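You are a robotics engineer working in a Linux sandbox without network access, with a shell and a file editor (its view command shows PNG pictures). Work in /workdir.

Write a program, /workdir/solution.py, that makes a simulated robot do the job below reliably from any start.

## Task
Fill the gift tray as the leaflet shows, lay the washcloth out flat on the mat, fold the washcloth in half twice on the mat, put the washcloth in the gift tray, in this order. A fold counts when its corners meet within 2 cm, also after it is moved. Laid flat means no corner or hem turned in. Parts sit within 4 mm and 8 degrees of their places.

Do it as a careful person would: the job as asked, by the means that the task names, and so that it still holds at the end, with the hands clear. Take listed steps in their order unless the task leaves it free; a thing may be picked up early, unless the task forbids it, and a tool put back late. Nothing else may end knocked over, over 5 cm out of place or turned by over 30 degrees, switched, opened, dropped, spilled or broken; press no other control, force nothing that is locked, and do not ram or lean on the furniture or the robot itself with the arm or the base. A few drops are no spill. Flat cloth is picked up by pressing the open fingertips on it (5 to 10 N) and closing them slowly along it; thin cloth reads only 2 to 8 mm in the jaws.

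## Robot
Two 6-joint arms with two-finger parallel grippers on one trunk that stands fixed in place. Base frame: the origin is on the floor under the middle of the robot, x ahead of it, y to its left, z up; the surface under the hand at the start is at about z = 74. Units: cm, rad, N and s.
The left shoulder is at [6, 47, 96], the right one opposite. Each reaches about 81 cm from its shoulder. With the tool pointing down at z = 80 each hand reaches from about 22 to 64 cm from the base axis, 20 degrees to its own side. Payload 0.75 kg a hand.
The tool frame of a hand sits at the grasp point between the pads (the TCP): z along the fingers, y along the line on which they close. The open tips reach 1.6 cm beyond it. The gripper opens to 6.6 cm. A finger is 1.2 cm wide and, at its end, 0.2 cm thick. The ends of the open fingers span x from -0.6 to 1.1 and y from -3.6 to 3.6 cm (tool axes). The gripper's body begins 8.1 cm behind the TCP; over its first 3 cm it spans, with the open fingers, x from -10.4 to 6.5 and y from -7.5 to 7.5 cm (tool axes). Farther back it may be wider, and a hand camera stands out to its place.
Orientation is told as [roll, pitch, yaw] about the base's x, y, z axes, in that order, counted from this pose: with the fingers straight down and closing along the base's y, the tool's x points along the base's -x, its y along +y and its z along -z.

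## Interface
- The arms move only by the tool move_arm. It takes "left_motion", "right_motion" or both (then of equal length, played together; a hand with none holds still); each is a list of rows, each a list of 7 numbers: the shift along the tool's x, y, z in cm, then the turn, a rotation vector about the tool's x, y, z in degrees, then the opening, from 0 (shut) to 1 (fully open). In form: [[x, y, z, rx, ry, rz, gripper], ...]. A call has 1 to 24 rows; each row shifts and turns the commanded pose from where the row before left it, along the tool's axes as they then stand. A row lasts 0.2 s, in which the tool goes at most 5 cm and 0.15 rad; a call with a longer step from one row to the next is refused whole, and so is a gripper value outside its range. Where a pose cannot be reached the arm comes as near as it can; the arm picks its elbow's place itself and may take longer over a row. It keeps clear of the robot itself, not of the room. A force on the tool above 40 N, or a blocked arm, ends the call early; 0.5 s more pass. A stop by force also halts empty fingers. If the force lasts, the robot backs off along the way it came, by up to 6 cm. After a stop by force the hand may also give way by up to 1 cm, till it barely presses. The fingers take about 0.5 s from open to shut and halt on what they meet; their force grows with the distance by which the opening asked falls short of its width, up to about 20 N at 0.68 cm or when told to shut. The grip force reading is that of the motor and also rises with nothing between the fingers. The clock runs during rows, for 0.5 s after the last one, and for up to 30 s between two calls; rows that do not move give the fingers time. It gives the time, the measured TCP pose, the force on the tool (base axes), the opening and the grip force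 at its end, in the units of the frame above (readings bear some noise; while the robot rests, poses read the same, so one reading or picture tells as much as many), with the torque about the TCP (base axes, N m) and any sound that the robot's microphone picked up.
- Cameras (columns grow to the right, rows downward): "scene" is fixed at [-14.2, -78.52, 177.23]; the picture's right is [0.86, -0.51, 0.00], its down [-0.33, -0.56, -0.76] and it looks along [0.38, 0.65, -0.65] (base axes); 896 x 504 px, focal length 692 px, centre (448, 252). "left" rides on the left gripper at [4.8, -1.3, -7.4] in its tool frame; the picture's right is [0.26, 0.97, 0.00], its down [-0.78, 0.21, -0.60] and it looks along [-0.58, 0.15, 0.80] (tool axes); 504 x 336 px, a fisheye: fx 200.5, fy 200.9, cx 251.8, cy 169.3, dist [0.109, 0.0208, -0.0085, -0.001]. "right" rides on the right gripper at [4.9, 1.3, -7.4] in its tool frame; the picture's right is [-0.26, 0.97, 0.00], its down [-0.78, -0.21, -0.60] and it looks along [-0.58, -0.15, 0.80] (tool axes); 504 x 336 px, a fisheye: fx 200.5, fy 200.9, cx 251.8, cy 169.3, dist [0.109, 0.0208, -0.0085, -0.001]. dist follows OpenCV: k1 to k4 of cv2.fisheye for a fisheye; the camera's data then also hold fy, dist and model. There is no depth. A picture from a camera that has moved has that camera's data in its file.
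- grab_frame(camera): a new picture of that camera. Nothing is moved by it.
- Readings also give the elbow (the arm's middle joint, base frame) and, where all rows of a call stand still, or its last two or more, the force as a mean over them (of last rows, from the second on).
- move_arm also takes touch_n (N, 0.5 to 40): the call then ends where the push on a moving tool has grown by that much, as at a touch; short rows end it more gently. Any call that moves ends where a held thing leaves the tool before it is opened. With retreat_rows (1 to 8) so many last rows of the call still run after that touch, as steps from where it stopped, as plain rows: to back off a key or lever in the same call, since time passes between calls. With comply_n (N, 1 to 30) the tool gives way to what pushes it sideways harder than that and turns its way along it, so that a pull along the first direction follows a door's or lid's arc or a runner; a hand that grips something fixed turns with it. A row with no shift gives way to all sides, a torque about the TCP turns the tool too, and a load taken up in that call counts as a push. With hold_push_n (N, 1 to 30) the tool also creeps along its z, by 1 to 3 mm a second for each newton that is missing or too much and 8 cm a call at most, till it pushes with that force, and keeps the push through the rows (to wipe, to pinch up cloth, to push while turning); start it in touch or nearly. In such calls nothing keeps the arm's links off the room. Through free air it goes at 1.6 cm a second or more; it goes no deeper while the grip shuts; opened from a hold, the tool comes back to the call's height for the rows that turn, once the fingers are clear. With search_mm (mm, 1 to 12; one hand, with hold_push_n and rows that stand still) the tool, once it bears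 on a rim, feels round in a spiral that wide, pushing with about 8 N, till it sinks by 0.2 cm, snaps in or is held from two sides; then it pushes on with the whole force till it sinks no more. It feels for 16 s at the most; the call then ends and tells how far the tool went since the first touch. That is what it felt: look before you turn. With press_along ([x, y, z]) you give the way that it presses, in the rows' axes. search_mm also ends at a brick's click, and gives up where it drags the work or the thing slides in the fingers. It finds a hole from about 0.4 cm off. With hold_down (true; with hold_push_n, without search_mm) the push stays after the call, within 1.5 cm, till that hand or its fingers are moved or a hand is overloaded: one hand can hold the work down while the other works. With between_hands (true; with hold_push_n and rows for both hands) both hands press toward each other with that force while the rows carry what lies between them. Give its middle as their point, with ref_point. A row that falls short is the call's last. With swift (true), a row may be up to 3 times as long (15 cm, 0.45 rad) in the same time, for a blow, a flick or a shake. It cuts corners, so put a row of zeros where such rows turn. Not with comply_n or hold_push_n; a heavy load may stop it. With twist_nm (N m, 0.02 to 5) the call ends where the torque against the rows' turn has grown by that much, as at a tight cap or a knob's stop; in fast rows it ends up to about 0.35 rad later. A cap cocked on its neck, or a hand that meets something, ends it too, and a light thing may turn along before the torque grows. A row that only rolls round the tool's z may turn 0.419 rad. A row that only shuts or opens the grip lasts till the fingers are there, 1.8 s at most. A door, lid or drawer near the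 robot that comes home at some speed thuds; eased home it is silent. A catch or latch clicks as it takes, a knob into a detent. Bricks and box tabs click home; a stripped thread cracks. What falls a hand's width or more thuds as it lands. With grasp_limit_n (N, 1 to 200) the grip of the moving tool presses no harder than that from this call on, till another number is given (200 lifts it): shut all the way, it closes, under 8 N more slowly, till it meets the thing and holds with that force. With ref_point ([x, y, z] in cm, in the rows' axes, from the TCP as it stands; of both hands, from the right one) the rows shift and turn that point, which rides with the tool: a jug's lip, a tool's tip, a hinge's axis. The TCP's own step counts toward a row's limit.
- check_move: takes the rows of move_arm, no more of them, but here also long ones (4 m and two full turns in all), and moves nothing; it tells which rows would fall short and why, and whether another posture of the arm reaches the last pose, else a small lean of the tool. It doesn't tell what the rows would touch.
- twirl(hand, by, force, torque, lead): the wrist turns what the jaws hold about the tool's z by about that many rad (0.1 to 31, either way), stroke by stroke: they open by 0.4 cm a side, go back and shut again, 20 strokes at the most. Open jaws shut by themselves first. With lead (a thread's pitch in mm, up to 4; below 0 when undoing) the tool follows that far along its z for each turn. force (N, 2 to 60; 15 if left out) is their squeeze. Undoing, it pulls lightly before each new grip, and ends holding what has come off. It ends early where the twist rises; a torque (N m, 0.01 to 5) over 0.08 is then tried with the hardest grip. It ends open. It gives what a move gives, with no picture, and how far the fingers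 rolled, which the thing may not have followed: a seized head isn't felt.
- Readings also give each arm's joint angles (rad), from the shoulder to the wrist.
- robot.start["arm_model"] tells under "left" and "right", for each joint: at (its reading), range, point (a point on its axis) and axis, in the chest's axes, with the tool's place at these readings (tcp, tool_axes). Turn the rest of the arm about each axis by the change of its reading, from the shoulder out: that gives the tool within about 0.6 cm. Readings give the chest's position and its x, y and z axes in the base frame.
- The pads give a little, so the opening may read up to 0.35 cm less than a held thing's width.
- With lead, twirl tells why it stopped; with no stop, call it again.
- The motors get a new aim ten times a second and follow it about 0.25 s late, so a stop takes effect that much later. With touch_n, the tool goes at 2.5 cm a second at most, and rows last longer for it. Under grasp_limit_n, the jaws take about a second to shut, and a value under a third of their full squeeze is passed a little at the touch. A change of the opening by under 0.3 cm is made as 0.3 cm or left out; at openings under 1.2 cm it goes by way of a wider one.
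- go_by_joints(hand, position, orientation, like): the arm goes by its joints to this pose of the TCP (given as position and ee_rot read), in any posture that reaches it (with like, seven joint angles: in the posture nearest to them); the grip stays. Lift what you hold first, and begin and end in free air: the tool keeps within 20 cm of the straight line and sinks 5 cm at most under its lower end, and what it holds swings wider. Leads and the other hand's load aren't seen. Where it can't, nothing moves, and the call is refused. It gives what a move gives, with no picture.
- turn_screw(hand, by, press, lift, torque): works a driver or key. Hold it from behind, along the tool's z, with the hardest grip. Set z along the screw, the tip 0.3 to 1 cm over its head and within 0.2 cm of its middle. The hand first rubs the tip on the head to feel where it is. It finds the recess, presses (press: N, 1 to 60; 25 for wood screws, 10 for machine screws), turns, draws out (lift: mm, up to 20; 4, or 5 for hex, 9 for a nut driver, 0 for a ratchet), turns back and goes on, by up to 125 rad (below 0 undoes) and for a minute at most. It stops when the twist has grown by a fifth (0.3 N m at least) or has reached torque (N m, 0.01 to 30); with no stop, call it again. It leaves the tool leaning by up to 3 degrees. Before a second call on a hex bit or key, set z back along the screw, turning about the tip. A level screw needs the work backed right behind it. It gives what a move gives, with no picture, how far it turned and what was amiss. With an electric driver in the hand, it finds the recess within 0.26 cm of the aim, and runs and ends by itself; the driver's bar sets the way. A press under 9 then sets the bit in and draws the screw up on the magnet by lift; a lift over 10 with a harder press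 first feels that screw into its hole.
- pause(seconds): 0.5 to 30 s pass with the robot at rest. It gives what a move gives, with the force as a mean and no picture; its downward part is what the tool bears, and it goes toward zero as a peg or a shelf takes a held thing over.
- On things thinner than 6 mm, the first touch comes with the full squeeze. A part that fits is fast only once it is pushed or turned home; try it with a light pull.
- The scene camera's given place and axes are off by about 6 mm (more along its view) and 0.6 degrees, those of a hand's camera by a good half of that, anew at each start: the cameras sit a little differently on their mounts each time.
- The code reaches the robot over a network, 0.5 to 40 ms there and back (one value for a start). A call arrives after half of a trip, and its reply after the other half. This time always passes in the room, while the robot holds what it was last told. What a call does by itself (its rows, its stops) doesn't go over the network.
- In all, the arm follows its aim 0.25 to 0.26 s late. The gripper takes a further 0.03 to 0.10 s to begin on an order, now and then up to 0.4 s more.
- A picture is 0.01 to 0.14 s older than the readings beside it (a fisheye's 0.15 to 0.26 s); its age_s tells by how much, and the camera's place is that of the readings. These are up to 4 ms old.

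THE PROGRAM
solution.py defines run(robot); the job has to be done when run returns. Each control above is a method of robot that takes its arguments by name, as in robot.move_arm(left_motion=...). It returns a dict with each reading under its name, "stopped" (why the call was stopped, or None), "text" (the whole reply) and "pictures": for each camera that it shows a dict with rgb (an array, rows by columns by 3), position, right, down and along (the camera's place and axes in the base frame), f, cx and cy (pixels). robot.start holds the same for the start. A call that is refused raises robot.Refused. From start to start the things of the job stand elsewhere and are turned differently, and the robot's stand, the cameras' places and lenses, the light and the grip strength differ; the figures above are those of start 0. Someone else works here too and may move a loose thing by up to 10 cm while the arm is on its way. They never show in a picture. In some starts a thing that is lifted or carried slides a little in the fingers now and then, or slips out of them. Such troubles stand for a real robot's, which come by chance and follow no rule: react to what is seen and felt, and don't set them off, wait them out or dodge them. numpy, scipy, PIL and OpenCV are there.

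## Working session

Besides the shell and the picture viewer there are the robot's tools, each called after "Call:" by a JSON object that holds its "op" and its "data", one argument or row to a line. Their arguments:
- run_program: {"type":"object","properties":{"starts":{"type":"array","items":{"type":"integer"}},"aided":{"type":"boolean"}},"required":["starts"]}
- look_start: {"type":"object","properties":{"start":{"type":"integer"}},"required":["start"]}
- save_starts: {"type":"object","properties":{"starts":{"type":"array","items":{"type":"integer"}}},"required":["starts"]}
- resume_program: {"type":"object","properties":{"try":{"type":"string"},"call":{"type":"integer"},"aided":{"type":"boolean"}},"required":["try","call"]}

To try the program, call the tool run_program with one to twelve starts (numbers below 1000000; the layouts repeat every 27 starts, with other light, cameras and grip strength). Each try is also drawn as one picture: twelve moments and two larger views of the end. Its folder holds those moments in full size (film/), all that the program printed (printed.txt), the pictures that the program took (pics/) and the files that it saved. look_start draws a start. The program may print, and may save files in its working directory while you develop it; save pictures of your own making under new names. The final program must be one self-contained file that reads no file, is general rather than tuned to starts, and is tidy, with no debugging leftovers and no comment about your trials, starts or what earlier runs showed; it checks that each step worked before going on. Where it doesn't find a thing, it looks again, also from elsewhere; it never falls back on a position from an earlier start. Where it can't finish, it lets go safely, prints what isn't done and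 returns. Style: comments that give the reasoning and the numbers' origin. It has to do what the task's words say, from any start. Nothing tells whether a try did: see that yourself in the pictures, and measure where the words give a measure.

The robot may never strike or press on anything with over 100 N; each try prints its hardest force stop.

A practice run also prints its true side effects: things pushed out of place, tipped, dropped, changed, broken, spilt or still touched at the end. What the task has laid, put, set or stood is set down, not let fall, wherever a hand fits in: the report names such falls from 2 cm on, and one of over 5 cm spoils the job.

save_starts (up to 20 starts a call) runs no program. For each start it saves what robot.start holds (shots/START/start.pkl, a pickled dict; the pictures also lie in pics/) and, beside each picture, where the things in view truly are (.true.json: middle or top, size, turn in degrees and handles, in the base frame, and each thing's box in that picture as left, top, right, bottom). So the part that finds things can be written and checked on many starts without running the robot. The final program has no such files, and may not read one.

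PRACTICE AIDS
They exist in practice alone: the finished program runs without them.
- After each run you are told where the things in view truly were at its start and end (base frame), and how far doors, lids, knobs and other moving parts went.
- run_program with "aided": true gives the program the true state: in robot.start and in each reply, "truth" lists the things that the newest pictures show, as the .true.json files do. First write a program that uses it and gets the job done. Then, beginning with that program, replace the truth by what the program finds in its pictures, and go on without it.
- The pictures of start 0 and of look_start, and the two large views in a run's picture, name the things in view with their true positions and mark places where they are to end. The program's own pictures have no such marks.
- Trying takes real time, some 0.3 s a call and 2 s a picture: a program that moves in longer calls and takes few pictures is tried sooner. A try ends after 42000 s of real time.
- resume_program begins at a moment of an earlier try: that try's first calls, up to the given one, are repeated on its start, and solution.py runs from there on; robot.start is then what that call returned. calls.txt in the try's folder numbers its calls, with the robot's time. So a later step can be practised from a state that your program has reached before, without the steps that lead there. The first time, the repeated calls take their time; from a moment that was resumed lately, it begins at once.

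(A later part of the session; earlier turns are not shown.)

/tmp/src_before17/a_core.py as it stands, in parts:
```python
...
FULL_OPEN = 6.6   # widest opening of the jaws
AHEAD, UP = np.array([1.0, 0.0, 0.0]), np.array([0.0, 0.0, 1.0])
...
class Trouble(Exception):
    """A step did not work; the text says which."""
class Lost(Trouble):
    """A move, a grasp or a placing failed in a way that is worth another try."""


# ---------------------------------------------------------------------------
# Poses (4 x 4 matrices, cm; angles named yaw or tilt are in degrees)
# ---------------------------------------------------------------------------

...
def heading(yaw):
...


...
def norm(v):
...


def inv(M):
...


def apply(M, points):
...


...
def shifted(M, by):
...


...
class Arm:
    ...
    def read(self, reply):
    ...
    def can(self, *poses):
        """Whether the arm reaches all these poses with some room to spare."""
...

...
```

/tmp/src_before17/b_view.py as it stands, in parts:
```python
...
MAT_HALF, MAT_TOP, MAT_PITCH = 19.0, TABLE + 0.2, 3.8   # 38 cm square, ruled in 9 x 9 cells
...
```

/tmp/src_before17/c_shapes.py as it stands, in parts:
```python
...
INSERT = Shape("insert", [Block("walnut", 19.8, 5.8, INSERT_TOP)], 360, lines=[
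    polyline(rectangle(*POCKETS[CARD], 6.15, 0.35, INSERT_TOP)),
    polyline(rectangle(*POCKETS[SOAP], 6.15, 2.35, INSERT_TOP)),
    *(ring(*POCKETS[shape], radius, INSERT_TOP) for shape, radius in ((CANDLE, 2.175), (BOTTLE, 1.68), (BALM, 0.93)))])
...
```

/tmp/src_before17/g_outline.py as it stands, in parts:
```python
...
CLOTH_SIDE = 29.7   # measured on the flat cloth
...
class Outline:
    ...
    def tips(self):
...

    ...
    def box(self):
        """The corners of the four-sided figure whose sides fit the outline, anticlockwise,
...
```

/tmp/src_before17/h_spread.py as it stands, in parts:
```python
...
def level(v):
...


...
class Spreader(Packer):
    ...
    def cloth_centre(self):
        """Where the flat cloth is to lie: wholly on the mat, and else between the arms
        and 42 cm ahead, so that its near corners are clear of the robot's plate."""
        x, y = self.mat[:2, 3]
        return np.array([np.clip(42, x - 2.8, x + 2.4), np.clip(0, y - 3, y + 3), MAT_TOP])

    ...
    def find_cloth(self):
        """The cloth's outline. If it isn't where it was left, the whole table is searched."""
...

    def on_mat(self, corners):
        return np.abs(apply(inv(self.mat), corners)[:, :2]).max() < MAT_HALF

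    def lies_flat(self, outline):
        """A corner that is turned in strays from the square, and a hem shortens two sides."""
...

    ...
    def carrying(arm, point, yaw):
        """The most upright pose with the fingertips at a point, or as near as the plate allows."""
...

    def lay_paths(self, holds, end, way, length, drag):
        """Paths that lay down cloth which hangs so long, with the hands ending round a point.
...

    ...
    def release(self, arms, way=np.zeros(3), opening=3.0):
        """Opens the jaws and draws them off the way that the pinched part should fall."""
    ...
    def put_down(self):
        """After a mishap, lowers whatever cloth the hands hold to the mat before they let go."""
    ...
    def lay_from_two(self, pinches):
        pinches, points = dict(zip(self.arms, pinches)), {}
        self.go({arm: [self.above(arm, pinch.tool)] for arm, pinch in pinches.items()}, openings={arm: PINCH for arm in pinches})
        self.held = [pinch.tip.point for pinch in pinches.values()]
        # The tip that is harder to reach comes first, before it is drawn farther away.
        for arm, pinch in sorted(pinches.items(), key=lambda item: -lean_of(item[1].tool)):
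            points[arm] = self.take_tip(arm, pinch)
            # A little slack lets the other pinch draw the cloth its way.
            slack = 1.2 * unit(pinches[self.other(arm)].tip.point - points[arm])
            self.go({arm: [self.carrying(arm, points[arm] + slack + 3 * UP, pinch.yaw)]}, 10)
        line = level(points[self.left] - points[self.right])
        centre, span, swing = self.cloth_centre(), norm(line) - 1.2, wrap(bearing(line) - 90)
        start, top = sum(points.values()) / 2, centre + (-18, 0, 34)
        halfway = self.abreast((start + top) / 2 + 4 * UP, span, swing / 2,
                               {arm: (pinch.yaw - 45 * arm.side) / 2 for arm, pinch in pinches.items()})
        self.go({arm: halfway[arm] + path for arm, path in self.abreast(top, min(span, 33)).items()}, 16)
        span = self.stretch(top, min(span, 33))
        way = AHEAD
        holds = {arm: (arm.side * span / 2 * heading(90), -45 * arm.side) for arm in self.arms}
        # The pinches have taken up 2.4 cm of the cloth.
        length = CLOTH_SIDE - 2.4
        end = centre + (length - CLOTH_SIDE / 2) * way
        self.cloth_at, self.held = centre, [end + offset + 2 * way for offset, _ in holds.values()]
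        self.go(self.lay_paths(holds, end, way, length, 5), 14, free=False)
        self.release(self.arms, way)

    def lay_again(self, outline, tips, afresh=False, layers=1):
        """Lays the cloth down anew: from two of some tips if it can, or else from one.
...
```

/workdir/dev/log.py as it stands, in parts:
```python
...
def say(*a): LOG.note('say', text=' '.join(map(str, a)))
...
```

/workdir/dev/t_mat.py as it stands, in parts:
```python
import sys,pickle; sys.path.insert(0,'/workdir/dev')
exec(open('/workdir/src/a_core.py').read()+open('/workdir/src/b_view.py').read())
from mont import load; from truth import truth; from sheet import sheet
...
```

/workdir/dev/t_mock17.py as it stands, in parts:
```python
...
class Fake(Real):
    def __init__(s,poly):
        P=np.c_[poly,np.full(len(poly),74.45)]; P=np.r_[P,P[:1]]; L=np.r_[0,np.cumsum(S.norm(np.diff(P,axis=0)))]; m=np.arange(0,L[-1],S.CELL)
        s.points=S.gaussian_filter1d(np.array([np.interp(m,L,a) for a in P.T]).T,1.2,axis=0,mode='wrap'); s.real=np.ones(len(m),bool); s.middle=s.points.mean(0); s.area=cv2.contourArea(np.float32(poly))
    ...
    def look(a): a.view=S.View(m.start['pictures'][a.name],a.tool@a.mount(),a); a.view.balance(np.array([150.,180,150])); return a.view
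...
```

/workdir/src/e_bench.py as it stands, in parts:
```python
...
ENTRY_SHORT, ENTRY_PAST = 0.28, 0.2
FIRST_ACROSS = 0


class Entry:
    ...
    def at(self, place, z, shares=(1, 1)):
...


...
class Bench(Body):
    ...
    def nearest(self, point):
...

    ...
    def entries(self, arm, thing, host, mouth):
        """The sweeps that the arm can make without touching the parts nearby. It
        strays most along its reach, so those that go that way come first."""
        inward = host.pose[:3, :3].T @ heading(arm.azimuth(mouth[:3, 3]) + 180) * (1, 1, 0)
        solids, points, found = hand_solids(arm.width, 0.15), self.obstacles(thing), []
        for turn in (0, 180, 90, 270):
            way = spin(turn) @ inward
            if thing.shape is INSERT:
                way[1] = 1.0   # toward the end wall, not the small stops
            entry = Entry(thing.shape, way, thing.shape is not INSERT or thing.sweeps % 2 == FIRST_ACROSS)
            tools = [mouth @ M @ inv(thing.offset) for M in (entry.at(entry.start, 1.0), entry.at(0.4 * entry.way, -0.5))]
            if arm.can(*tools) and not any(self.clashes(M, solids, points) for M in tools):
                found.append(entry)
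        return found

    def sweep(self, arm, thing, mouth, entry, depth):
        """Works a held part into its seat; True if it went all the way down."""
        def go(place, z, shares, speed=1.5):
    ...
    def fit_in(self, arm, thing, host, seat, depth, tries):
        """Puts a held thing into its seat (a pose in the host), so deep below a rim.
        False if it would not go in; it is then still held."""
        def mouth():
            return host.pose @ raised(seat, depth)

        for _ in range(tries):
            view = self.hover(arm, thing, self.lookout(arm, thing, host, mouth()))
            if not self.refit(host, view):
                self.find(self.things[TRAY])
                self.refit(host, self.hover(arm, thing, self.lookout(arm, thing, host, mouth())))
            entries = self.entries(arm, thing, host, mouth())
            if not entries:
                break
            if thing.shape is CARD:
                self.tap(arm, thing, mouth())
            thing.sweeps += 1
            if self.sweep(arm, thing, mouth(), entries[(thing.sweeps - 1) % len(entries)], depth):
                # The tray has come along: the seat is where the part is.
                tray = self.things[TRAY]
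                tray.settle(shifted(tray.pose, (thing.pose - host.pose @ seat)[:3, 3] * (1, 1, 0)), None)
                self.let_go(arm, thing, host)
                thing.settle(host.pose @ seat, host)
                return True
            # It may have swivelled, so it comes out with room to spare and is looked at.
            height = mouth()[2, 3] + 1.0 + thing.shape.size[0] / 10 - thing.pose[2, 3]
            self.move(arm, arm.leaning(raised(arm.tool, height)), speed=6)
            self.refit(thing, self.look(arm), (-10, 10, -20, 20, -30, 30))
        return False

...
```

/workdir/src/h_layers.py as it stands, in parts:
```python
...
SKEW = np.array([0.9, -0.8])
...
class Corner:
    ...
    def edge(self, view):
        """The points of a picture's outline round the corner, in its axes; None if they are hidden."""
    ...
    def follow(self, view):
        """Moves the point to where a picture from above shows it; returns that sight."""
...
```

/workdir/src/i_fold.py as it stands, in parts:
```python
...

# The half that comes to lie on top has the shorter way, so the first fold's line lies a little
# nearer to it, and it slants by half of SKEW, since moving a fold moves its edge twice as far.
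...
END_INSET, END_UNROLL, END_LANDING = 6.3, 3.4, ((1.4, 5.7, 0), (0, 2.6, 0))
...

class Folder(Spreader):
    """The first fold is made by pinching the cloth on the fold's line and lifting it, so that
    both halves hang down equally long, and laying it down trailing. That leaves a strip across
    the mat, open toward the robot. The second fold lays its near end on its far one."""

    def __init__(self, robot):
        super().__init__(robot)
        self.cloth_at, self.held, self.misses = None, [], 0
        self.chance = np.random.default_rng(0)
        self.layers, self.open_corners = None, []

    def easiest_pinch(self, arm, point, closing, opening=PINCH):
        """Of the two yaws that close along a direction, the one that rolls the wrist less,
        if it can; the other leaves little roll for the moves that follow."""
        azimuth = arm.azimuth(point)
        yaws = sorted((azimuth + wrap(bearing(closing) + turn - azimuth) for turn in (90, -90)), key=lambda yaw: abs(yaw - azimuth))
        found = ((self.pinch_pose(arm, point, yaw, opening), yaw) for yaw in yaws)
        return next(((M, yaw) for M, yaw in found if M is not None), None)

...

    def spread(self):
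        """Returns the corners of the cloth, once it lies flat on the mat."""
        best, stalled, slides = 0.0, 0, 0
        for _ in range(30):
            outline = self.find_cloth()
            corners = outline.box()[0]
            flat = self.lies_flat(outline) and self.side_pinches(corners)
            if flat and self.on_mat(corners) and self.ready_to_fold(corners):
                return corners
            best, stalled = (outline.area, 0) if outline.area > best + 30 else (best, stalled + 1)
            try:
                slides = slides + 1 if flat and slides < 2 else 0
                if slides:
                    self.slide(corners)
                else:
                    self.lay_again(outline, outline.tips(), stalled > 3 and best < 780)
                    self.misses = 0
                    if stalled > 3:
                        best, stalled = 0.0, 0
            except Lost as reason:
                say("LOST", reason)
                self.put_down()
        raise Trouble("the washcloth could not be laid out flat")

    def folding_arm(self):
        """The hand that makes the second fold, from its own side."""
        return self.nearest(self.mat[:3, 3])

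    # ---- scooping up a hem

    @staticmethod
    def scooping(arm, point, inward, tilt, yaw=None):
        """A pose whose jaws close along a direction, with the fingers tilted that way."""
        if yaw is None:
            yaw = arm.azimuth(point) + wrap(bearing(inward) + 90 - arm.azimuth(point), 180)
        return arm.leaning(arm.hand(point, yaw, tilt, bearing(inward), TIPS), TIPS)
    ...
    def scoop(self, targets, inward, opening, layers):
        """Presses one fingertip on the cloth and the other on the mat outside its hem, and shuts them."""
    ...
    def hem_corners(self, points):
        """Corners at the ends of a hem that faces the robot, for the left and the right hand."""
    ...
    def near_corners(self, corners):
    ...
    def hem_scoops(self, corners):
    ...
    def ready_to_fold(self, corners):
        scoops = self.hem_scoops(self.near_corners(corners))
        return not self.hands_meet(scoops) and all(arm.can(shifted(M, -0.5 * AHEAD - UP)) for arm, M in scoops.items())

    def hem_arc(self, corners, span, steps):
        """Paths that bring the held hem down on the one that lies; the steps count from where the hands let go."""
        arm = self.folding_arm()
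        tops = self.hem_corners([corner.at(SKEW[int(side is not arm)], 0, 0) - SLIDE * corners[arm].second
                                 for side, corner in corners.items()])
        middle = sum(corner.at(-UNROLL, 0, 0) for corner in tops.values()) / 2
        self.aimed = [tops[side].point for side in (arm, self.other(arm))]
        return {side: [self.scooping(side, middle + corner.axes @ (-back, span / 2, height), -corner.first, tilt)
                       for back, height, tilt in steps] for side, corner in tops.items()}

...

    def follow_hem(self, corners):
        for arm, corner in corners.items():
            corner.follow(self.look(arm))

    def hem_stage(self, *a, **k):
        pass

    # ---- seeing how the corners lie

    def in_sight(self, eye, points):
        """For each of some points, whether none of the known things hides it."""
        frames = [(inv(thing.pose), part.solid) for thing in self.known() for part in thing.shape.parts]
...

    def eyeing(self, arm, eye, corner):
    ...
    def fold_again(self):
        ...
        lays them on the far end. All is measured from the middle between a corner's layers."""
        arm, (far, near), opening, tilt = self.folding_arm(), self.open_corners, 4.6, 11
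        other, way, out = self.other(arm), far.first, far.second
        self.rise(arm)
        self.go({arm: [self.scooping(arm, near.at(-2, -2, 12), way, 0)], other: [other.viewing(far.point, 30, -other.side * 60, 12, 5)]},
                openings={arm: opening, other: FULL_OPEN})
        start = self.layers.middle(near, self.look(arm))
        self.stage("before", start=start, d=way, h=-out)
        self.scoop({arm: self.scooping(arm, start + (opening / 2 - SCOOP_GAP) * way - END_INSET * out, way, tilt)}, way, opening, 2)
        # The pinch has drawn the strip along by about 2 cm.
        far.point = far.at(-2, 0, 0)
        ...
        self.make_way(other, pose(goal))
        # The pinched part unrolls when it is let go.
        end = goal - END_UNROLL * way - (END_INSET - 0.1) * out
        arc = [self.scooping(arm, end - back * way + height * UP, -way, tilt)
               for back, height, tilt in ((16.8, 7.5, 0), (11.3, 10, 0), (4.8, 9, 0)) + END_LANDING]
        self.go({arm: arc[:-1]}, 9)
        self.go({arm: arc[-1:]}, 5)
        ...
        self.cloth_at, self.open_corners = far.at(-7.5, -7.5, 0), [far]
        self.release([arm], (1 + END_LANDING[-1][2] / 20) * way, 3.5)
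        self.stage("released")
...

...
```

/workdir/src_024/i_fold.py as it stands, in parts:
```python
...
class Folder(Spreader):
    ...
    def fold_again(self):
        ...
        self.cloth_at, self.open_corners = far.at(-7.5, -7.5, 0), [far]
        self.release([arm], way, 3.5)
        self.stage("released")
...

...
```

```bash
cd /workdir; cp -r src /tmp/src_before18; python3 - <<'EOF'
import re
def sub(path, old, new, count=1):
    s=open(path).read(); assert old in s, (path, old[:60]); open(path,'w').write(s.replace(old,new,count))
def cut(path, a, b):
    s=open(path).read(); i=s.index(a); j=s.index(b,i); open(path,'w').write(s[:i]+s[j:])
# ---- spread
P='src/h_spread.py'
sub(P,'''        """Where the flat cloth is to lie: wholly on the mat, and else between the arms
        and 42 cm ahead, so that its near corners are clear of the robot's plate."""
        x, y = self.mat[:2, 3]
        return np.array([np.clip(42, x - 2.8, x + 2.4), np.clip(0, y - 3, y + 3), MAT_TOP])''',
'''        """Where the flat cloth is to lie: wholly on the mat, which leaves 4.1 cm each way, and
        else between the arms and so far ahead that the plate lets the hands at its near hem."""
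        x, y = self.mat[:2, 3]
        return np.array([np.clip(43.2, x - 2.8, x + 3.3), np.clip(0, y - 2.6, y + 2.6), MAT_TOP])''')
sub(P,'''        return np.abs(apply(inv(self.mat), corners)[:, :2]).max() < MAT_HALF
''','''        """Whether points lie on the mat, as nearly as the pictures can tell that."""
        return np.abs(apply(inv(self.mat), points)[:, :2]).max() < MAT_HALF + 0.4
''')
sub(P,'def on_mat(self, corners):','def on_mat(self, points):')
sub(P,'''        # The pinches have taken up 2.4 cm of the cloth.
        length = CLOTH_SIDE - 2.4
        end = centre + (length - CLOTH_SIDE / 2) * way
''','''        # The pinches have taken up 1 cm of the cloth at true corners, and up to 2.4 cm elsewhere.
        length, end = CLOTH_SIDE - 2.4, centre + (CLOTH_SIDE / 2 - 1) * way
''')
# ---- fold
P='src/i_fold.py'
cut(P,'# The half that comes to lie on top has','class Folder')
cut(P,'    def easiest_pinch','    def spread')
cut(P,'        best, stalled, slides = 0.0, 0, 0','        raise Trouble("the washcloth could not be laid out flat")')
sub(P,'        raise Trouble("the washcloth could not be laid out flat")','''        best, stalled = 0.0, 0
        for _ in range(30):
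            outline = self.find_cloth()
            corners = outline.box()[0]
            if self.lies_flat(outline) and self.on_mat(corners) and self.ready_to_fold(corners):
                return corners
            best, stalled = (outline.area, 0) if outline.area > best + 30 else (best, stalled + 1)
            try:
                # A fold that four lays have not opened runs through the pinched tips.
                self.lay_again(outline, outline.tips(), stalled > 3 and best < 0.88 * CLOTH_SIDE ** 2)
                self.misses = 0
                if stalled > 3:
                    best, stalled = 0.0, 0
            except MISHAPS as reason:
                say("LOST", reason)
                self.put_down()
        raise Trouble("the washcloth could not be laid out flat")''')
sub(P,'class Folder','''# A scoop has one fingertip on the mat, so far outside a hem, and the other one on the cloth.
SCOOP_GAP = 1.17
# For the near hem and for the strip's end: the opening before the scoop, its distance from
# the corner, and how far beyond the fingertips the edge comes to lie when it is let go.
HEM_OPENING, HEM_INSET, HEM_UNROLL = 3.4, 2.5, 1.8
END_OPENING, END_INSET, END_UNROLL = 4.6, 7.2, 3.4


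class Folder''')
cut(P,'    """The first fold is made by pinching the cloth','    def __init__')
sub(P,'''class Folder(Spreader):
''','''class Folder(Spreader):
    """Both hands make the first fold, which leaves a strip across the mat, open toward
    the robot. One hand makes the second: it lays the strip's near end on its far one."""

''')
cut(P,'    def hem_arc','    # ---- seeing how the corners lie')
sub(P,'    # ---- seeing how the corners lie','''    def over_hem(self, corners, span, back, height):
        """Poses for bringing the held hem down on the one that lies, counted from where the hands
        let go. The cloth gives back a fifth of the skew, and a skewed fold also slides sideways."""
        arm = self.folding_arm()
        tops = self.hem_corners([corner.at(1.25 * SKEW[int(side is not arm)], 0, 0) - 0.7 * corners[arm].second
                                 for side, corner in corners.items()])
        middle = sum(corner.at(-HEM_UNROLL, 0, 0) for corner in tops.values()) / 2
        return {side: [self.scooping(side, middle + corner.axes @ (-back, span / 2, height), -corner.first, 0)]
                for side, corner in tops.items()}

    def fold_once(self, corners):
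        """Takes the near hem, lets the cloth hang, lays half of it down again away from the robot,
        and brings the held hem back onto the other one, which now lies nearest."""
        corners = self.near_corners(corners)
        self.go({arm: [self.scooping(arm, corner.at(-1, -HEM_INSET, 12), -corner.first, 0)] for arm, corner in corners.items()},
                openings={arm: HEM_OPENING for arm in self.arms})
        for arm, corner in corners.items():
            corner.follow(self.look(arm))
        self.hem_stage("hem", corners)
        span = norm(corners[self.left].point - corners[self.right].point) - 2 * HEM_INSET - 0.2
        self.scoop(self.hem_scoops(corners), AHEAD, HEM_OPENING, 1)
        # The strip is to lie near the folding hand, but clear of the plate, and so far
        # inside the mat that the hanging hem does not catch on the mat's edge.
        x, y = self.mat[:2, 3]
        hem = np.array([max(28.4, x - 16.2), np.clip(6.5 * self.folding_arm().side, y - 2, y + 2), MAT_TOP])
        # The lower hem lands 3.7 cm nearer than it would if it were drawn taut.
        length = CLOTH_SIDE + SCOOP_GAP - HEM_OPENING
        holds = {arm: (arm.side * span / 2 * heading(90), -90 * arm.side) for arm in self.arms}
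        paths = self.lay_paths(holds, hem + (length + 3.7) * AHEAD, AHEAD, length, 5)
        self.cloth_at, self.held = hem + CLOTH_SIDE / 4 * AHEAD, []
        self.go({arm: path[:1] for arm, path in paths.items()}, 14)
        self.go({arm: [path[1], self.carrying(arm, hem + holds[arm][0] + (length - 7.8, 0, 11), holds[arm][1])]
                 for arm, path in paths.items()}, 14)
        corners = self.hem_corners([hem + side * CLOTH_SIDE / 2 * heading(90) for side in (1, -1)])
        self.go(self.over_hem(corners, span, 5.5, 9), 9)
        for arm, corner in corners.items():
            corner.follow(self.look(arm))
            # The hem's upper edge lies 0.3 cm above the mat, and is seen at a slant.
            corner.point = corner.point + 0.3 * level(arm.view.eye - corner.point) / (arm.view.eye - corner.point)[2]
        self.hem_stage("hlook", corners)
        corners = self.hem_corners([corner.point for corner in corners.values()])
        self.go(self.over_hem(corners, span, 1.4, 5.4), 9)
        self.go(self.over_hem(corners, span, 0, 1.6), 5)
        self.release(self.arms, corners[self.left].first, 3.5)
        self.hem_stage("hreleased")

    def hem_stage(self, *a, **k):
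        pass

    # ---- seeing how the corners lie''')
sub(P,'''        arm, (far, near), opening, tilt = self.folding_arm(), self.open_corners, 4.6, 11
''','''        arm, (far, near) = self.folding_arm(), self.open_corners
''')
sub(P,'openings={arm: opening, other: FULL_OPEN})','openings={arm: END_OPENING, other: FULL_OPEN})')
sub(P,'''        self.scoop({arm: self.scooping(arm, start + (opening / 2 - SCOOP_GAP) * way - END_INSET * out, way, tilt)}, way, opening, 2)
''','''        # At a tilt of 11 degrees the inner fingertip stands 0.9 cm high, as the two layers do.
        grip = start + (END_OPENING / 2 - SCOOP_GAP) * way - END_INSET * out
        self.scoop({arm: self.scooping(arm, grip, way, 11)}, way, END_OPENING, 2)
''')
sub(P,'''        # The pinched part unrolls when it is let go.
''','')
sub(P,'''        arc = [self.scooping(arm, end - back * way + height * UP, -way, tilt)
               for back, height, tilt in ((16.8, 7.5, 0), (11.3, 10, 0), (4.8, 9, 0)) + END_LANDING]
''','''        # The arc stays inside the circle that the taut half would sweep, so nothing is dragged.
        arc = [self.scooping(arm, end - back * way + height * UP, -way, 0)
               for back, height in ((16.8, 7.5), (11.3, 10), (4.8, 9), (1.4, 5.7), (0, 2.6))]
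''')
sub(P,'self.release([arm], (1 + END_LANDING[-1][2] / 20) * way, 3.5)','self.release([arm], way, 3.5)')
sub(P,'arm.can(shifted(M, -0.5 * AHEAD - UP))','arm.can(shifted(M, -0.4 * AHEAD - UP))')
# ---- core
sub('src/a_core.py','''    """A move, a grasp or a placing failed in a way that is worth another try."""
''','''    """A move, a grasp or a placing failed in a way that is worth another try."""


# A picture that shows nothing of use leaves a fit without points; that is worth another try too.
MISHAPS = (Lost, ValueError, IndexError, cv2.error)
''')
# ---- bench
P='src/e_bench.py'
sub(P,'FIRST_ACROSS = 0\n','')
sub(P,'thing.sweeps % 2 == FIRST_ACROSS)','thing.sweeps % 2 == 0)')
sub(P,'''            thing.sweeps += 1
            if self.sweep(arm, thing, mouth(), entries[(thing.sweeps - 1) % len(entries)], depth):
''','''            # Each try takes another way; the insert takes each in both orders of its legs.
            entry = entries[thing.sweeps // (2 if thing.shape is INSERT else 1) % len(entries)]
            thing.sweeps += 1
            if self.sweep(arm, thing, mouth(), entry, depth):
''')
sub(P,'            except Lost as reason:','            except MISHAPS as reason:')
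EOF
grep -n 'PRESS\b\|middles_of\|polyline\|\.chord\|\.push(\|\.bulge\|depth=' src/*.py | cut -c1-150; cat dev/t_lmc.py; cat dev/t_mock17.py; cat dev/mock.py; cat dev/mock_all.sh
```

```text
src/b_view.py:151:def polyline(corners, spacing=0.25, closed=True):
src/b_view.py:223:MAT_OUTLINE = polyline(rectangle(0, 0, 2 * MAT_HALF, 2 * MAT_HALF, 0), 0.5)
src/b_view.py:224:MAT_GRID = np.vstack([polyline(np.array([[k, -4.5, 0], [k, 4.5, 0]])[:, order] * MAT_PITCH, 0.5, False)
src/c_shapes.py:31:        self.lines = np.vstack([polyline(foot), polyline(top)] + [polyline(pair, closed=False) for pair in zip(foot, top)])
src/c_shapes.py:52:        return np.vstack([self.rims] + [polyline([foot + UP * z for z in self.ends], 0.2, False) for foot in feet])
src/c_shapes.py:81:             lines=[polyline(rectangle(0, 0, *size), 0.4)
src/c_shapes.py:94:    polyline(rectangle(*POCKETS[CARD], 6.15, 0.35, INSERT_TOP)),
src/c_shapes.py:95:    polyline(rectangle(*POCKETS[SOAP], 6.15, 2.35, INSERT_TOP)),
src/f_tray.py:81:        for *point, dx, dy, _ in polyline(rectangle(0, 0, 20.6, 27.0, TRAY_RIM - 1.2), 0.5):
src/h_spread.py:9:PRESS = 0.8          # the arm gives by 1 cm to 8 N, so an aim this deep presses with 6 N
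src/h_spread.py:111:            if arm.can(M, raised(M, -PRESS), self.above(arm, M)) and self.clear_of_things(raised(M, 0.4), opening):
src/h_spread.py:141:    def press_and_close(self, targets, depth=PRESS):
src/h_spread.py:257:        crooked = min(sum(outline.bulge(a.index, b.index)) for a, b in ((first, second), (second, first)))
exec(open('/workdir/dev/rd.py').read())
src=open('/workdir/dev/layers.py').read()
import warnings; warnings.simplefilter('ignore')
name,n,ang,sig=sys.argv[1],int(sys.argv[2]),eval(sys.argv[3]),float(sys.argv[4])
src=src.replace('(20, 37, 53, 70)',repr(ang)).replace('0.09 **',f'{sig} **').replace('size=(300, 31)','size=(100, 31)').replace('[0.85, -0.65]','[1.1, -1.0]').replace('(0.45, 0.7)','(0.25, 0.25)').replace('0.3 * wild[:, 2:3]','0.15 * wild[:, 2:3]').replace('sinh(0.6 * luck) / 0.6','sinh(0.4 * luck) / 0.4')
exec(src)
ch=np.random.default_rng(1)
SETS={'a':[(0,0,20),(-17,-4,20),(-4,-17,20),(11,11,20)],
      'b':[(0,0,18),(-20,-20,14),(-11,-11,14),(8,8,14),(17,17,14)],
      'c':[(0,0,18),(-24,-6,14),(-6,-24,14),(-9,-9,14),(14,14,14)],
      'd':[(0,0,18),(-20,-20,14),(-13,-13,14),(-7,-7,14),(7,7,14),(17,17,14),(14,-14,14),(-14,14,14)]}
S=SETS[name]; T=np.random.default_rng(5).normal(size=(n,31)); out=[]; t0=time.time()
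for k in range(n):
    true=Layers.corners(T[k:k+1]); L=Layers(ch); row=[]
    for st in (2,3):
        t=ch.normal(0,0.1,2); sights=[]
        for e in S:
            eye=np.array(e,float); f=norm(eye)/20; r=-Layers.misses(true[st],(eye,0))[0]+FACING@(t+ch.normal(0,0.06*f,2))+ch.normal(0,0.05*f,len(FACING)); sights.append((eye,r))
        m=L.add(st,sights); g=np.maximum(L.gaps(2),L.gaps(3)); row+=[(g<2).mean(),np.median(g)]
    G=max(cdist(true[s][0,:,:2],true[s][0,:,:2]).max() for s in(2,3)); c=L.corners(L.luck)[3]; e=c.mean(0)-true[3][0]; e[:,:2]-=e[:,:2].mean(0); out.append(row+[G,m]+list(e.ravel()))
out=np.array(out); ok=out[:,4]<2
print(sys.argv[1:],'time %.1f'%((time.time()-t0)/n),'base',ok.mean(),'final err %.2f'%(out[:,3]-out[:,4]).std(),'prior sd %.2f'%out[:,4].std(),'misfit',np.percentile(out[:,5],[50,90]),'corner err',out[:,6:].std(0))
for c,nm in((0,'mat'),(2,'tray')): print('  ',nm,[f'{th}: acc {(out[:,c]>th).mean():.2f} ok {ok[out[:,c]>th].mean():.2f}' for th in(0.5,0.7,0.8,0.9)])
"""Kinematic mock of the cloth loop: reach problems and exceptions."""
import sys,os,time; sys.path.insert(0,'/workdir/dev'); sys.path.insert(0,'/workdir'); os.chdir('/tmp')
import solution as S, numpy as np, traceback, cv2
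from mock import Mock
Real=S.Outline
class Fake(Real):
    def __init__(s,poly):
        P=np.c_[poly,np.full(len(poly),74.45)]; P=np.r_[P,P[:1]]; L=np.r_[0,np.cumsum(S.norm(np.diff(P,axis=0)))]; m=np.arange(0,L[-1],S.CELL)
        s.points=S.gaussian_filter1d(np.array([np.interp(m,L,a) for a in P.T]).T,1.2,axis=0,mode='wrap'); s.real=np.ones(len(m),bool); s.middle=s.points.mean(0); s.area=cv2.contourArea(np.float32(poly))
def rect(c,a,b,yaw=0): return S.apply(S.upright(c[0],c[1],74.45,yaw),S.rectangle(0,0,a,b,0))
_rep=S.report
args=sys.argv[1:]
if args[:1]==['all']: args=args[1:]
S.Layers.sift=lambda s:None
for n in [int(a) for a in args] or S.ORDER:
    m=Mock(S,n); S.LOG=S.Logged(m); S.G=np.eye(4); p=S.Worker(S.LOG); p.mat=S.upright(*S.LOG.truth['mat']['top'],0); S.LIMIT=200
    for a in p.arms: a.lag={1:np.zeros(6),-1:np.zeros(6)}; a.lose_aim()
    T=p.things; T[S.TRAY].settle(S.tpose('tray'),None); 'card rest' in S.LOG.truth and T[S.REST].settle(S.tpose('card rest'),None)
    sh=p.tray_shift(); T[S.TRAY].settle(S.shifted(T[S.TRAY].pose,sh),None); T[S.INSERT].settle(S.tpose('insert'),None)
    T[S.INSERT].settle(T[S.TRAY].pose@S.BAY,T[S.TRAY])
    for g in S.GIFTS+(S.CARD,): T[g].settle(T[S.INSERT].pose@S.SEATS[g],T[S.INSERT])
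    m.held={'left':1.0,'right':1.0}; ev=[f'mat {p.mat[0,3]:.0f},{p.mat[1,3]:.0f}']; t0=time.process_time()
    def look(a): a.view=S.View(m.start['pictures'][a.name],a.tool@a.mount(),a); a.view.balance(np.array([150.,180,150])); return a.view
    p.look=look; p.still_there=lambda *a:True
    p.find=lambda *a,**k:None; ts=p.tray_stayed; p.tray_stayed=lambda v:(ts(v),True)[1]; S.audit=lambda *a:None
    st=dict(size=(29.7,29.7,9),at=None,C=np.zeros((4,3)))
    def poly():
        a,b,y=st['size']; return rect(p.cloth_at if st['at'] is None else st['at'],a,b,y)
    def outline(views,area,*a):
        o=Fake(poly()[:,:2])
        if len(views)==1 and a: o.real=(views[0].at(views[0].clear,o.points)>0.99)
        return o
    S.Outline=outline
    def truth():
        P=poly(); a,b,_=st['size']; side=p.folding_arm().side
        if a<20<b: C=np.zeros((4,3)); N,F=(P[np.argmax(P[:,:2]@(-1,s))] for s in(side,-side)); C[p.order]=[N+(.9,0,0),F+(.9,0,0),F,N]; return C,0.5
        if b<20: return p.open_corners[0].point+np.random.normal(0,0.3,(4,3)) if p.open_corners else P,0.25
        return P,1.0
    S.cloth_truth=truth
    S.LOG.truth['washcloth']=dict(corners=[[0,0,0]]*4,centre=[0,0,0]); m.tr[:]=[a for a in m.tr if a['name']!='washcloth']
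    def report(tag,**k):
        if tag in('pressed','down','cshut','claid','ypressed'): ev.append(f"{tag}:{k['lean']}{np.round(k['tip'][:2]).tolist()}")
        if tag=='trim' and k['phase']=='down': ev.append(k['par']['kind']+str(k['par'].get('tilt',0))+':'+str(round(np.degrees(np.arctan2(k['tool'][0,2],-k['tool'][2,2]))))+str(np.round(k['tip']).tolist()))
        if tag in('hdown','hlook','hang','hem'): ev.append(tag+str([int(round(S.lean_of(M))) for M in k['tools']])+str(np.round(k['tip']).tolist()))
        if tag=='hang': st['size']=(15.3,29.8,0); st['at']=None
        if tag=='released': st['size']=(15.3,15.3,0)
        if tag=='cdone' and p.in_tray(p.cloth_at): st['size']=(15.3,15.3,S.yaw_of(T[S.TRAY].pose))
        return _rep(tag,**k)
    S.report=report
    sp=p.span; p.span=lambda:min(sp(),26.6); mb=p.move_both
    def move_both(paths,*a,**k):
        for arm,path in paths.items():
            for M in path:
                if p.clashes(M,S.hand_solids(3,0.1),p.obstacles()): ev.append(f'CLASH{arm.name[0]}{M[:3,3].round()}')
                if arm.meets_plate(M): ev.append(f'PLATE{arm.name[0]}{M[:3,3].round()}')
                if S.apply(M,S.HAND_CORNERS[S.HAND_CORNERS[:,2]<-2])[:,2].min()<74.8: ev.append('LOW')
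        r=mb(paths,*a,**k)
        if p.hands_meet({}) and abs(p.left.tool[2,3]-p.right.tool[2,3])<20: ev.append(f'MEET{p.left.tool[:3,3].round()}{p.right.tool[:3,3].round()}')
        return r
    p.move_both=move_both
    def after(name,size):
        f=getattr(p,name)
        def g(*a,**k):
            st['at']=poly().mean(0); r=f(*a,**k); st['size']=size or st['size']; st['at']=None; ev.append(name.split('_')[-1]); return r
        setattr(p,name,g)
    fo=p.fold_once
    def fold_once(*a):
        st['at']=poly().mean(0); ev.append('\n   '); fo(*a); st['size']=(15.3,29.8,0); st['at']=None; ev.append('once')
    p.fold_once=fold_once; after('slide',(29.7,29.7,1)); after('lay_from_one',(14,33,60)); after('lay_from_two',(29.7,29.7,1))
    p.cloth_at=p.cloth_centre()+(1.5,0,0); st['size']=(29.7,29.7,1)
    try: S.cloth_main(p,n)
    except S.TimeUp: pass
    except Exception: ev.append(traceback.format_exc()[-700:])
    print(n,' '.join(ev).replace('.0',''),'t',round(m.t),'cpu',round(time.process_time()-t0),[e[1]['text'] for e in S.LOG.log if e[0]=='note' and e[1].get('text','')[:4] in('LOST','cann','shor','CHOS','foll','visi')],flush=True)
"""Kinematics-only stand-in for the robot: catches exceptions and reach problems offline."""
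import sys; sys.path.insert(0,'/workdir/dev')
import numpy as np
from mont import load; from truth import truth
from scipy.spatial.transform import Rotation as Rot
class Mock:
    class Refused(Exception): pass
    def __init__(s,S,n):
        s.S=S; s.start=dict(load(n%27)); t=truth(n); s.tr=[dict(a,name=k.replace('_goal','')) for k,a in t.items()]; s.start['truth']=s.tr
        s.arms={h:S.Arm(h,s.start) for h in ('left','right')}; s.cmd={h:a.nominal(a.q) for h,a in s.arms.items()}; s.t=0; s.w={h:6.6 for h in s.arms}; s.hook=None; s.held={}
    def reply(s):
        r=dict(stopped=None,text='',time=s.t,truth=s.tr,pictures={})
        for h,a in s.arms.items():
            M=a.nominal(a.q); r[h+'_position']=M[:3,3].tolist(); r[h+'_ee_rot']=Rot.from_matrix(M[:3,:3]@s.S.DOWN_AXES).as_euler('xyz').tolist()
            r[h+'_joint angles']=np.insert(a.q,2,0).tolist(); r[h+'_contact_force']=[0,0,0]; r[h+'_gripper_width']=max(s.w[h],s.held.get(h,0.4)); r[h+'_gripper_force']=10
        return r
    def move_arm(s,left_motion=None,right_motion=None,**k):
        for h,rows in (('left',left_motion),('right',right_motion)):
            if rows is None: continue
            assert 1<=len(rows)<=24; a=s.arms[h]; n=len(rows)
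            for r in rows:
                assert np.linalg.norm(r[:3])<=5 and np.linalg.norm(np.radians(r[3:6]))<=0.15 or np.allclose(r[3:5],0),r
                s.cmd[h]=s.cmd[h]@s.S.from_six(np.r_[r[:3],np.radians(r[3:6])]); a.q=a.invert(s.cmd[h],a.q); s.w[h]=r[6]*6.6
                e=np.linalg.norm(s.S.to_six(s.S.inv(a.nominal(a.q))@s.cmd[h]))
                if e>0.1 or (a.q<a.range[:,0]).any() or (a.q>a.range[:,1]).any() or abs(a.q[3])>1.5 or a.q[4]<0.12: print('   !!',h,s.cmd[h][:3,3].round(),'e',round(e,2),a.q.round(2))
        s.t+=0.2*n+0.5; return s.reply()
    def pause(s,seconds): s.t+=seconds+0.5; return s.reply()
    def grab_frame(s,camera):
        if s.hook: s.hook(s)
        return dict(stopped=None,text='',truth=s.tr,pictures={})
#!/bin/bash
cd /workdir; timeout 560 python3 dev/$1 all 0 1 2 3 4 5 6 7 8 9 10 11 12 13 > /tmp/m1.txt 2>&1 &
timeout 560 python3 dev/$1 all 14 15 16 17 18 19 20 21 22 23 24 25 26 > /tmp/m2.txt 2>&1; wait; cat /tmp/m1.txt /tmp/m2.txt
```

```bash
cd /workdir; wc -l src/*.py dev/*.py | tail -80; cat src/h_layers.py
```

```text
    34 dev/r1.py
    33 dev/r2.py
    70 dev/rd.py
    27 dev/res.py
    10 dev/s.py
    13 dev/sheet.py
    10 dev/show.py
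     1 dev/state.py
    19 dev/sw.py
    31 dev/t_ask.py
    14 dev/t_at.py
    14 dev/t_balm.py
    10 dev/t_cal.py
     6 dev/t_call.py
    15 dev/t_carry.py
    11 dev/t_cu.py
    10 dev/t_dat.py
    21 dev/t_e10.py
    30 dev/t_e11.py
    31 dev/t_e12.py
    20 dev/t_e13.py
    17 dev/t_e14.py
    19 dev/t_e16.py
    21 dev/t_e17.py
    27 dev/t_ev.py
    26 dev/t_f1.py
    17 dev/t_f2.py
    29 dev/t_f3.py
    11 dev/t_fallen.py
    14 dev/t_fallen2.py
     8 dev/t_film.py
    12 dev/t_find.py
     8 dev/t_flat.py
    20 dev/t_g4.py
    25 dev/t_g5.py
    10 dev/t_hang.py
    21 dev/t_lay0.py
    15 dev/t_lay1.py
    23 dev/t_lmc.py
    16 dev/t_mat.py
    16 dev/t_mc.py
    15 dev/t_mc18.py
    56 dev/t_mock10.py
    57 dev/t_mock11.py
    59 dev/t_mock12.py
    73 dev/t_mock13.py
    77 dev/t_mock14.py
    80 dev/t_mock15.py
    73 dev/t_mock16.py
    74 dev/t_mock17.py
    17 dev/t_mock5.py
    52 dev/t_mock7.py
    53 dev/t_mock7b.py
    42 dev/t_mock8.py
    51 dev/t_mock9.py
    20 dev/t_mockr.py
    21 dev/t_nud.py
    14 dev/t_out.py
     4 dev/t_pics.py
    12 dev/t_pk.py
    24 dev/t_pk2.py
    24 dev/t_pk3.py
    24 dev/t_pk4.py
    25 dev/t_plan.py
    13 dev/t_pose.py
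    13 dev/t_real13.py
    24 dev/t_refit.py
    18 dev/t_scoop.py
    20 dev/t_slips.py
    14 dev/t_stock.py
    10 dev/t_stop.py
    15 dev/t_sup.py
    21 dev/t_tip.py
    21 dev/t_traylay.py
    19 dev/t_zoom.py
    18 dev/t_zoom2.py
     8 dev/truth.py
     9 dev/tt.py
    42 dev/xc.py
  7419 total


# ---------------------------------------------------------------------------
# How the corners of the folded cloth lie on one another
# ---------------------------------------------------------------------------

NEAR_END, FAR_END, ON_MAT, IN_TRAY = range(4)   # both ends of the strip, then the packet in two places
# The layers of a fold lie 0.6 cm apart, so the second fold leaves the inner one pi * 0.6 =
# 1.9 cm too long. A slant of the first fold moves half of that to the strip's other end.
# For that the upper layer stands out by this much at the near end, and short at the far one.
SKEW = np.array([0.9, -0.8])
FACING = np.array([heading(angle)[:2] for angle in (12, 34, 56, 78)])


class Corner:
    """An open corner of the folded cloth: the point of the floor where its outermost
    edges cross, and the two directions that they face."""

    def __init__(self, stage, point, first, second):
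        self.stage, self.point, self.first, self.second = stage, point, first, second
        self.axes = np.c_[first, second, UP]

    def at(self, *offset):
        return self.point + self.axes @ offset

    def edge(self, view):
        """The points of a picture's outline round the corner, in its axes; None if they are hidden."""
        outline = Outline([view], (self.point[:2] - 11, self.point[:2] + 11), self.point[2], 0.08)
        spots = ((outline.points - self.point) @ self.axes)[:, :2]
        own = norm(spots - spots[spots.sum(1).argmax()]) < 3
        return spots[own] if outline.area > 20 and outline.real[own].all() else None

    def follow(self, view):
        """Moves the point to where a picture from above shows it; returns that sight."""
        spots = self.edge(view)
        if spots is None or norm(spots.max(0)) > 5:
            raise Lost("the washcloth is no longer where it was")
        self.point = self.at(*spots.max(0), 0)
        return (view.eye - self.point) @ self.axes, ((spots - spots.max(0)) @ FACING.T).max(0)

    def sight(self, view):
        """The camera's place, and how far out it sees the cloth reach in some directions."""
        spots = self.edge(view)
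        return None if spots is None else ((view.eye - self.point) @ self.axes, (spots @ FACING.T).max(0))


class Layers:
    """The layers of plain cloth cannot be told apart in a picture, but its outline is seen to
    1 mm, and a slanted view shifts high corners against low ones. So many guesses are drawn from
    the way that folds scatter, and each wanders till it fits the outlines that have been seen."""

    def __init__(self, chance):
        self.chance, self.sights = chance, {}
        self.luck = chance.normal(size=(200, 31))

    @staticmethod
    def corners(luck):
        """For each stage the corners of all guesses, from the lowest layer up, in a Corner's axes."""
        wild = np.sinh(0.5 * luck) / 0.5   # big slips are less rare than a bell curve has them
        skew = SKEW + 0.7 * wild[:, :2]
        slide = (skew[:, :1] - skew[:, 1:]) / 3 + 0.35 * wild[:, 2:3] + 0.2 * wild[:, 3:5]
        near, far = np.c_[-slide[:, 0], skew[:, 0]], np.c_[slide[:, 1], skew[:, 1]]
        upper, lower = near + (1.75, -0.5) + 0.3 * wild[:, 5:7], far + 0.12 * wild[:, 7:9]
        packet = np.stack([-lower, lower, upper, -upper], 1) / 2
        packet[:, 2:] += 0.5 * wild[:, None, 9:11]
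        carried = packet + 0.28 * wild[:, 11:19].reshape(-1, 4, 2)
        places = np.hstack([np.stack([0 * near, near, 0 * far, far], 1), packet, carried])
        # Corners that do not lie on the floor float: by so much, give or take so much.
        usual, spread = np.array([(0.1, 0.4), (1.0, 0.7)] * 2 + [(0.1, 0.4), (0.7, 0.3), (1.1, 0.75), (2.3, 0.6)] * 2).T
        stages = np.split(np.dstack([places, np.maximum(0.3, usual + spread * luck[:, 19:])]), (2, 4, 8), axis=1)
        return [stage - stage.max(1, keepdims=True) * (1, 1, 0) for stage in stages]

    @staticmethod
    def misses(corners, sight):
        """How much farther than the guesses a picture shows the cloth to reach."""
        eye, reach = sight
        shadows = eye[:2] + (corners - eye)[..., :2] * eye[2] / (eye[2] - corners[..., 2:])
        return reach - (shadows @ FACING.T).max(1)

    def misfit(self, luck):
        """Minus the log of each guess's likelihood. A shift of all corners together is free."""
        total, stages = 0.0, self.corners(luck)
        for stage, sights in self.sights.items():
            misses = np.stack([self.misses(stages[stage], sight) for sight in sights], 1)
            misses -= misses.mean(1, keepdims=True) @ FACING @ np.linalg.pinv(FACING)
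            total = total + 4 * np.log1p((misses ** 2).mean(2) / 0.16 ** 2).sum(1)
        return total

    def sift(self):
        """Metropolis steps that keep the bell curve of the luck, at first with a lenient misfit."""
        misfit, shape = self.misfit(self.luck), self.luck.shape
        for leniency in np.maximum(np.geomspace(8, 0.125, 900), 1):
            share = self.chance.uniform(size=shape) ** 2 * (self.chance.uniform(size=shape) < 0.12)
            luck = np.sqrt(1 - share ** 2) * self.luck + share * self.chance.normal(size=shape)
            new = self.misfit(luck)
            better = new - misfit < leniency * self.chance.exponential(size=len(luck))
            self.luck[better], misfit[better] = luck[better], new[better]

    def middle(self, corner, view):
        """The point of the floor under the mean of a corner's layers, by a new picture from above."""
        corners = self.corners(self.luck)[corner.stage]
        shift = np.linalg.pinv(FACING) @ self.misses(corners, corner.follow(view)).mean(0)
        return corner.at(*corners.mean((0, 1))[:2] + shift, 0)

    def odds(self):
        """The share of the guesses in which all corners meet within 2 cm, at every stage."""
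        places = [corners[..., :2] for corners in self.corners(self.luck)]
        return np.all([norm(stage[:, None] - stage[:, :, None]).max((1, 2)) < 2 for stage in places], axis=0).mean()
```

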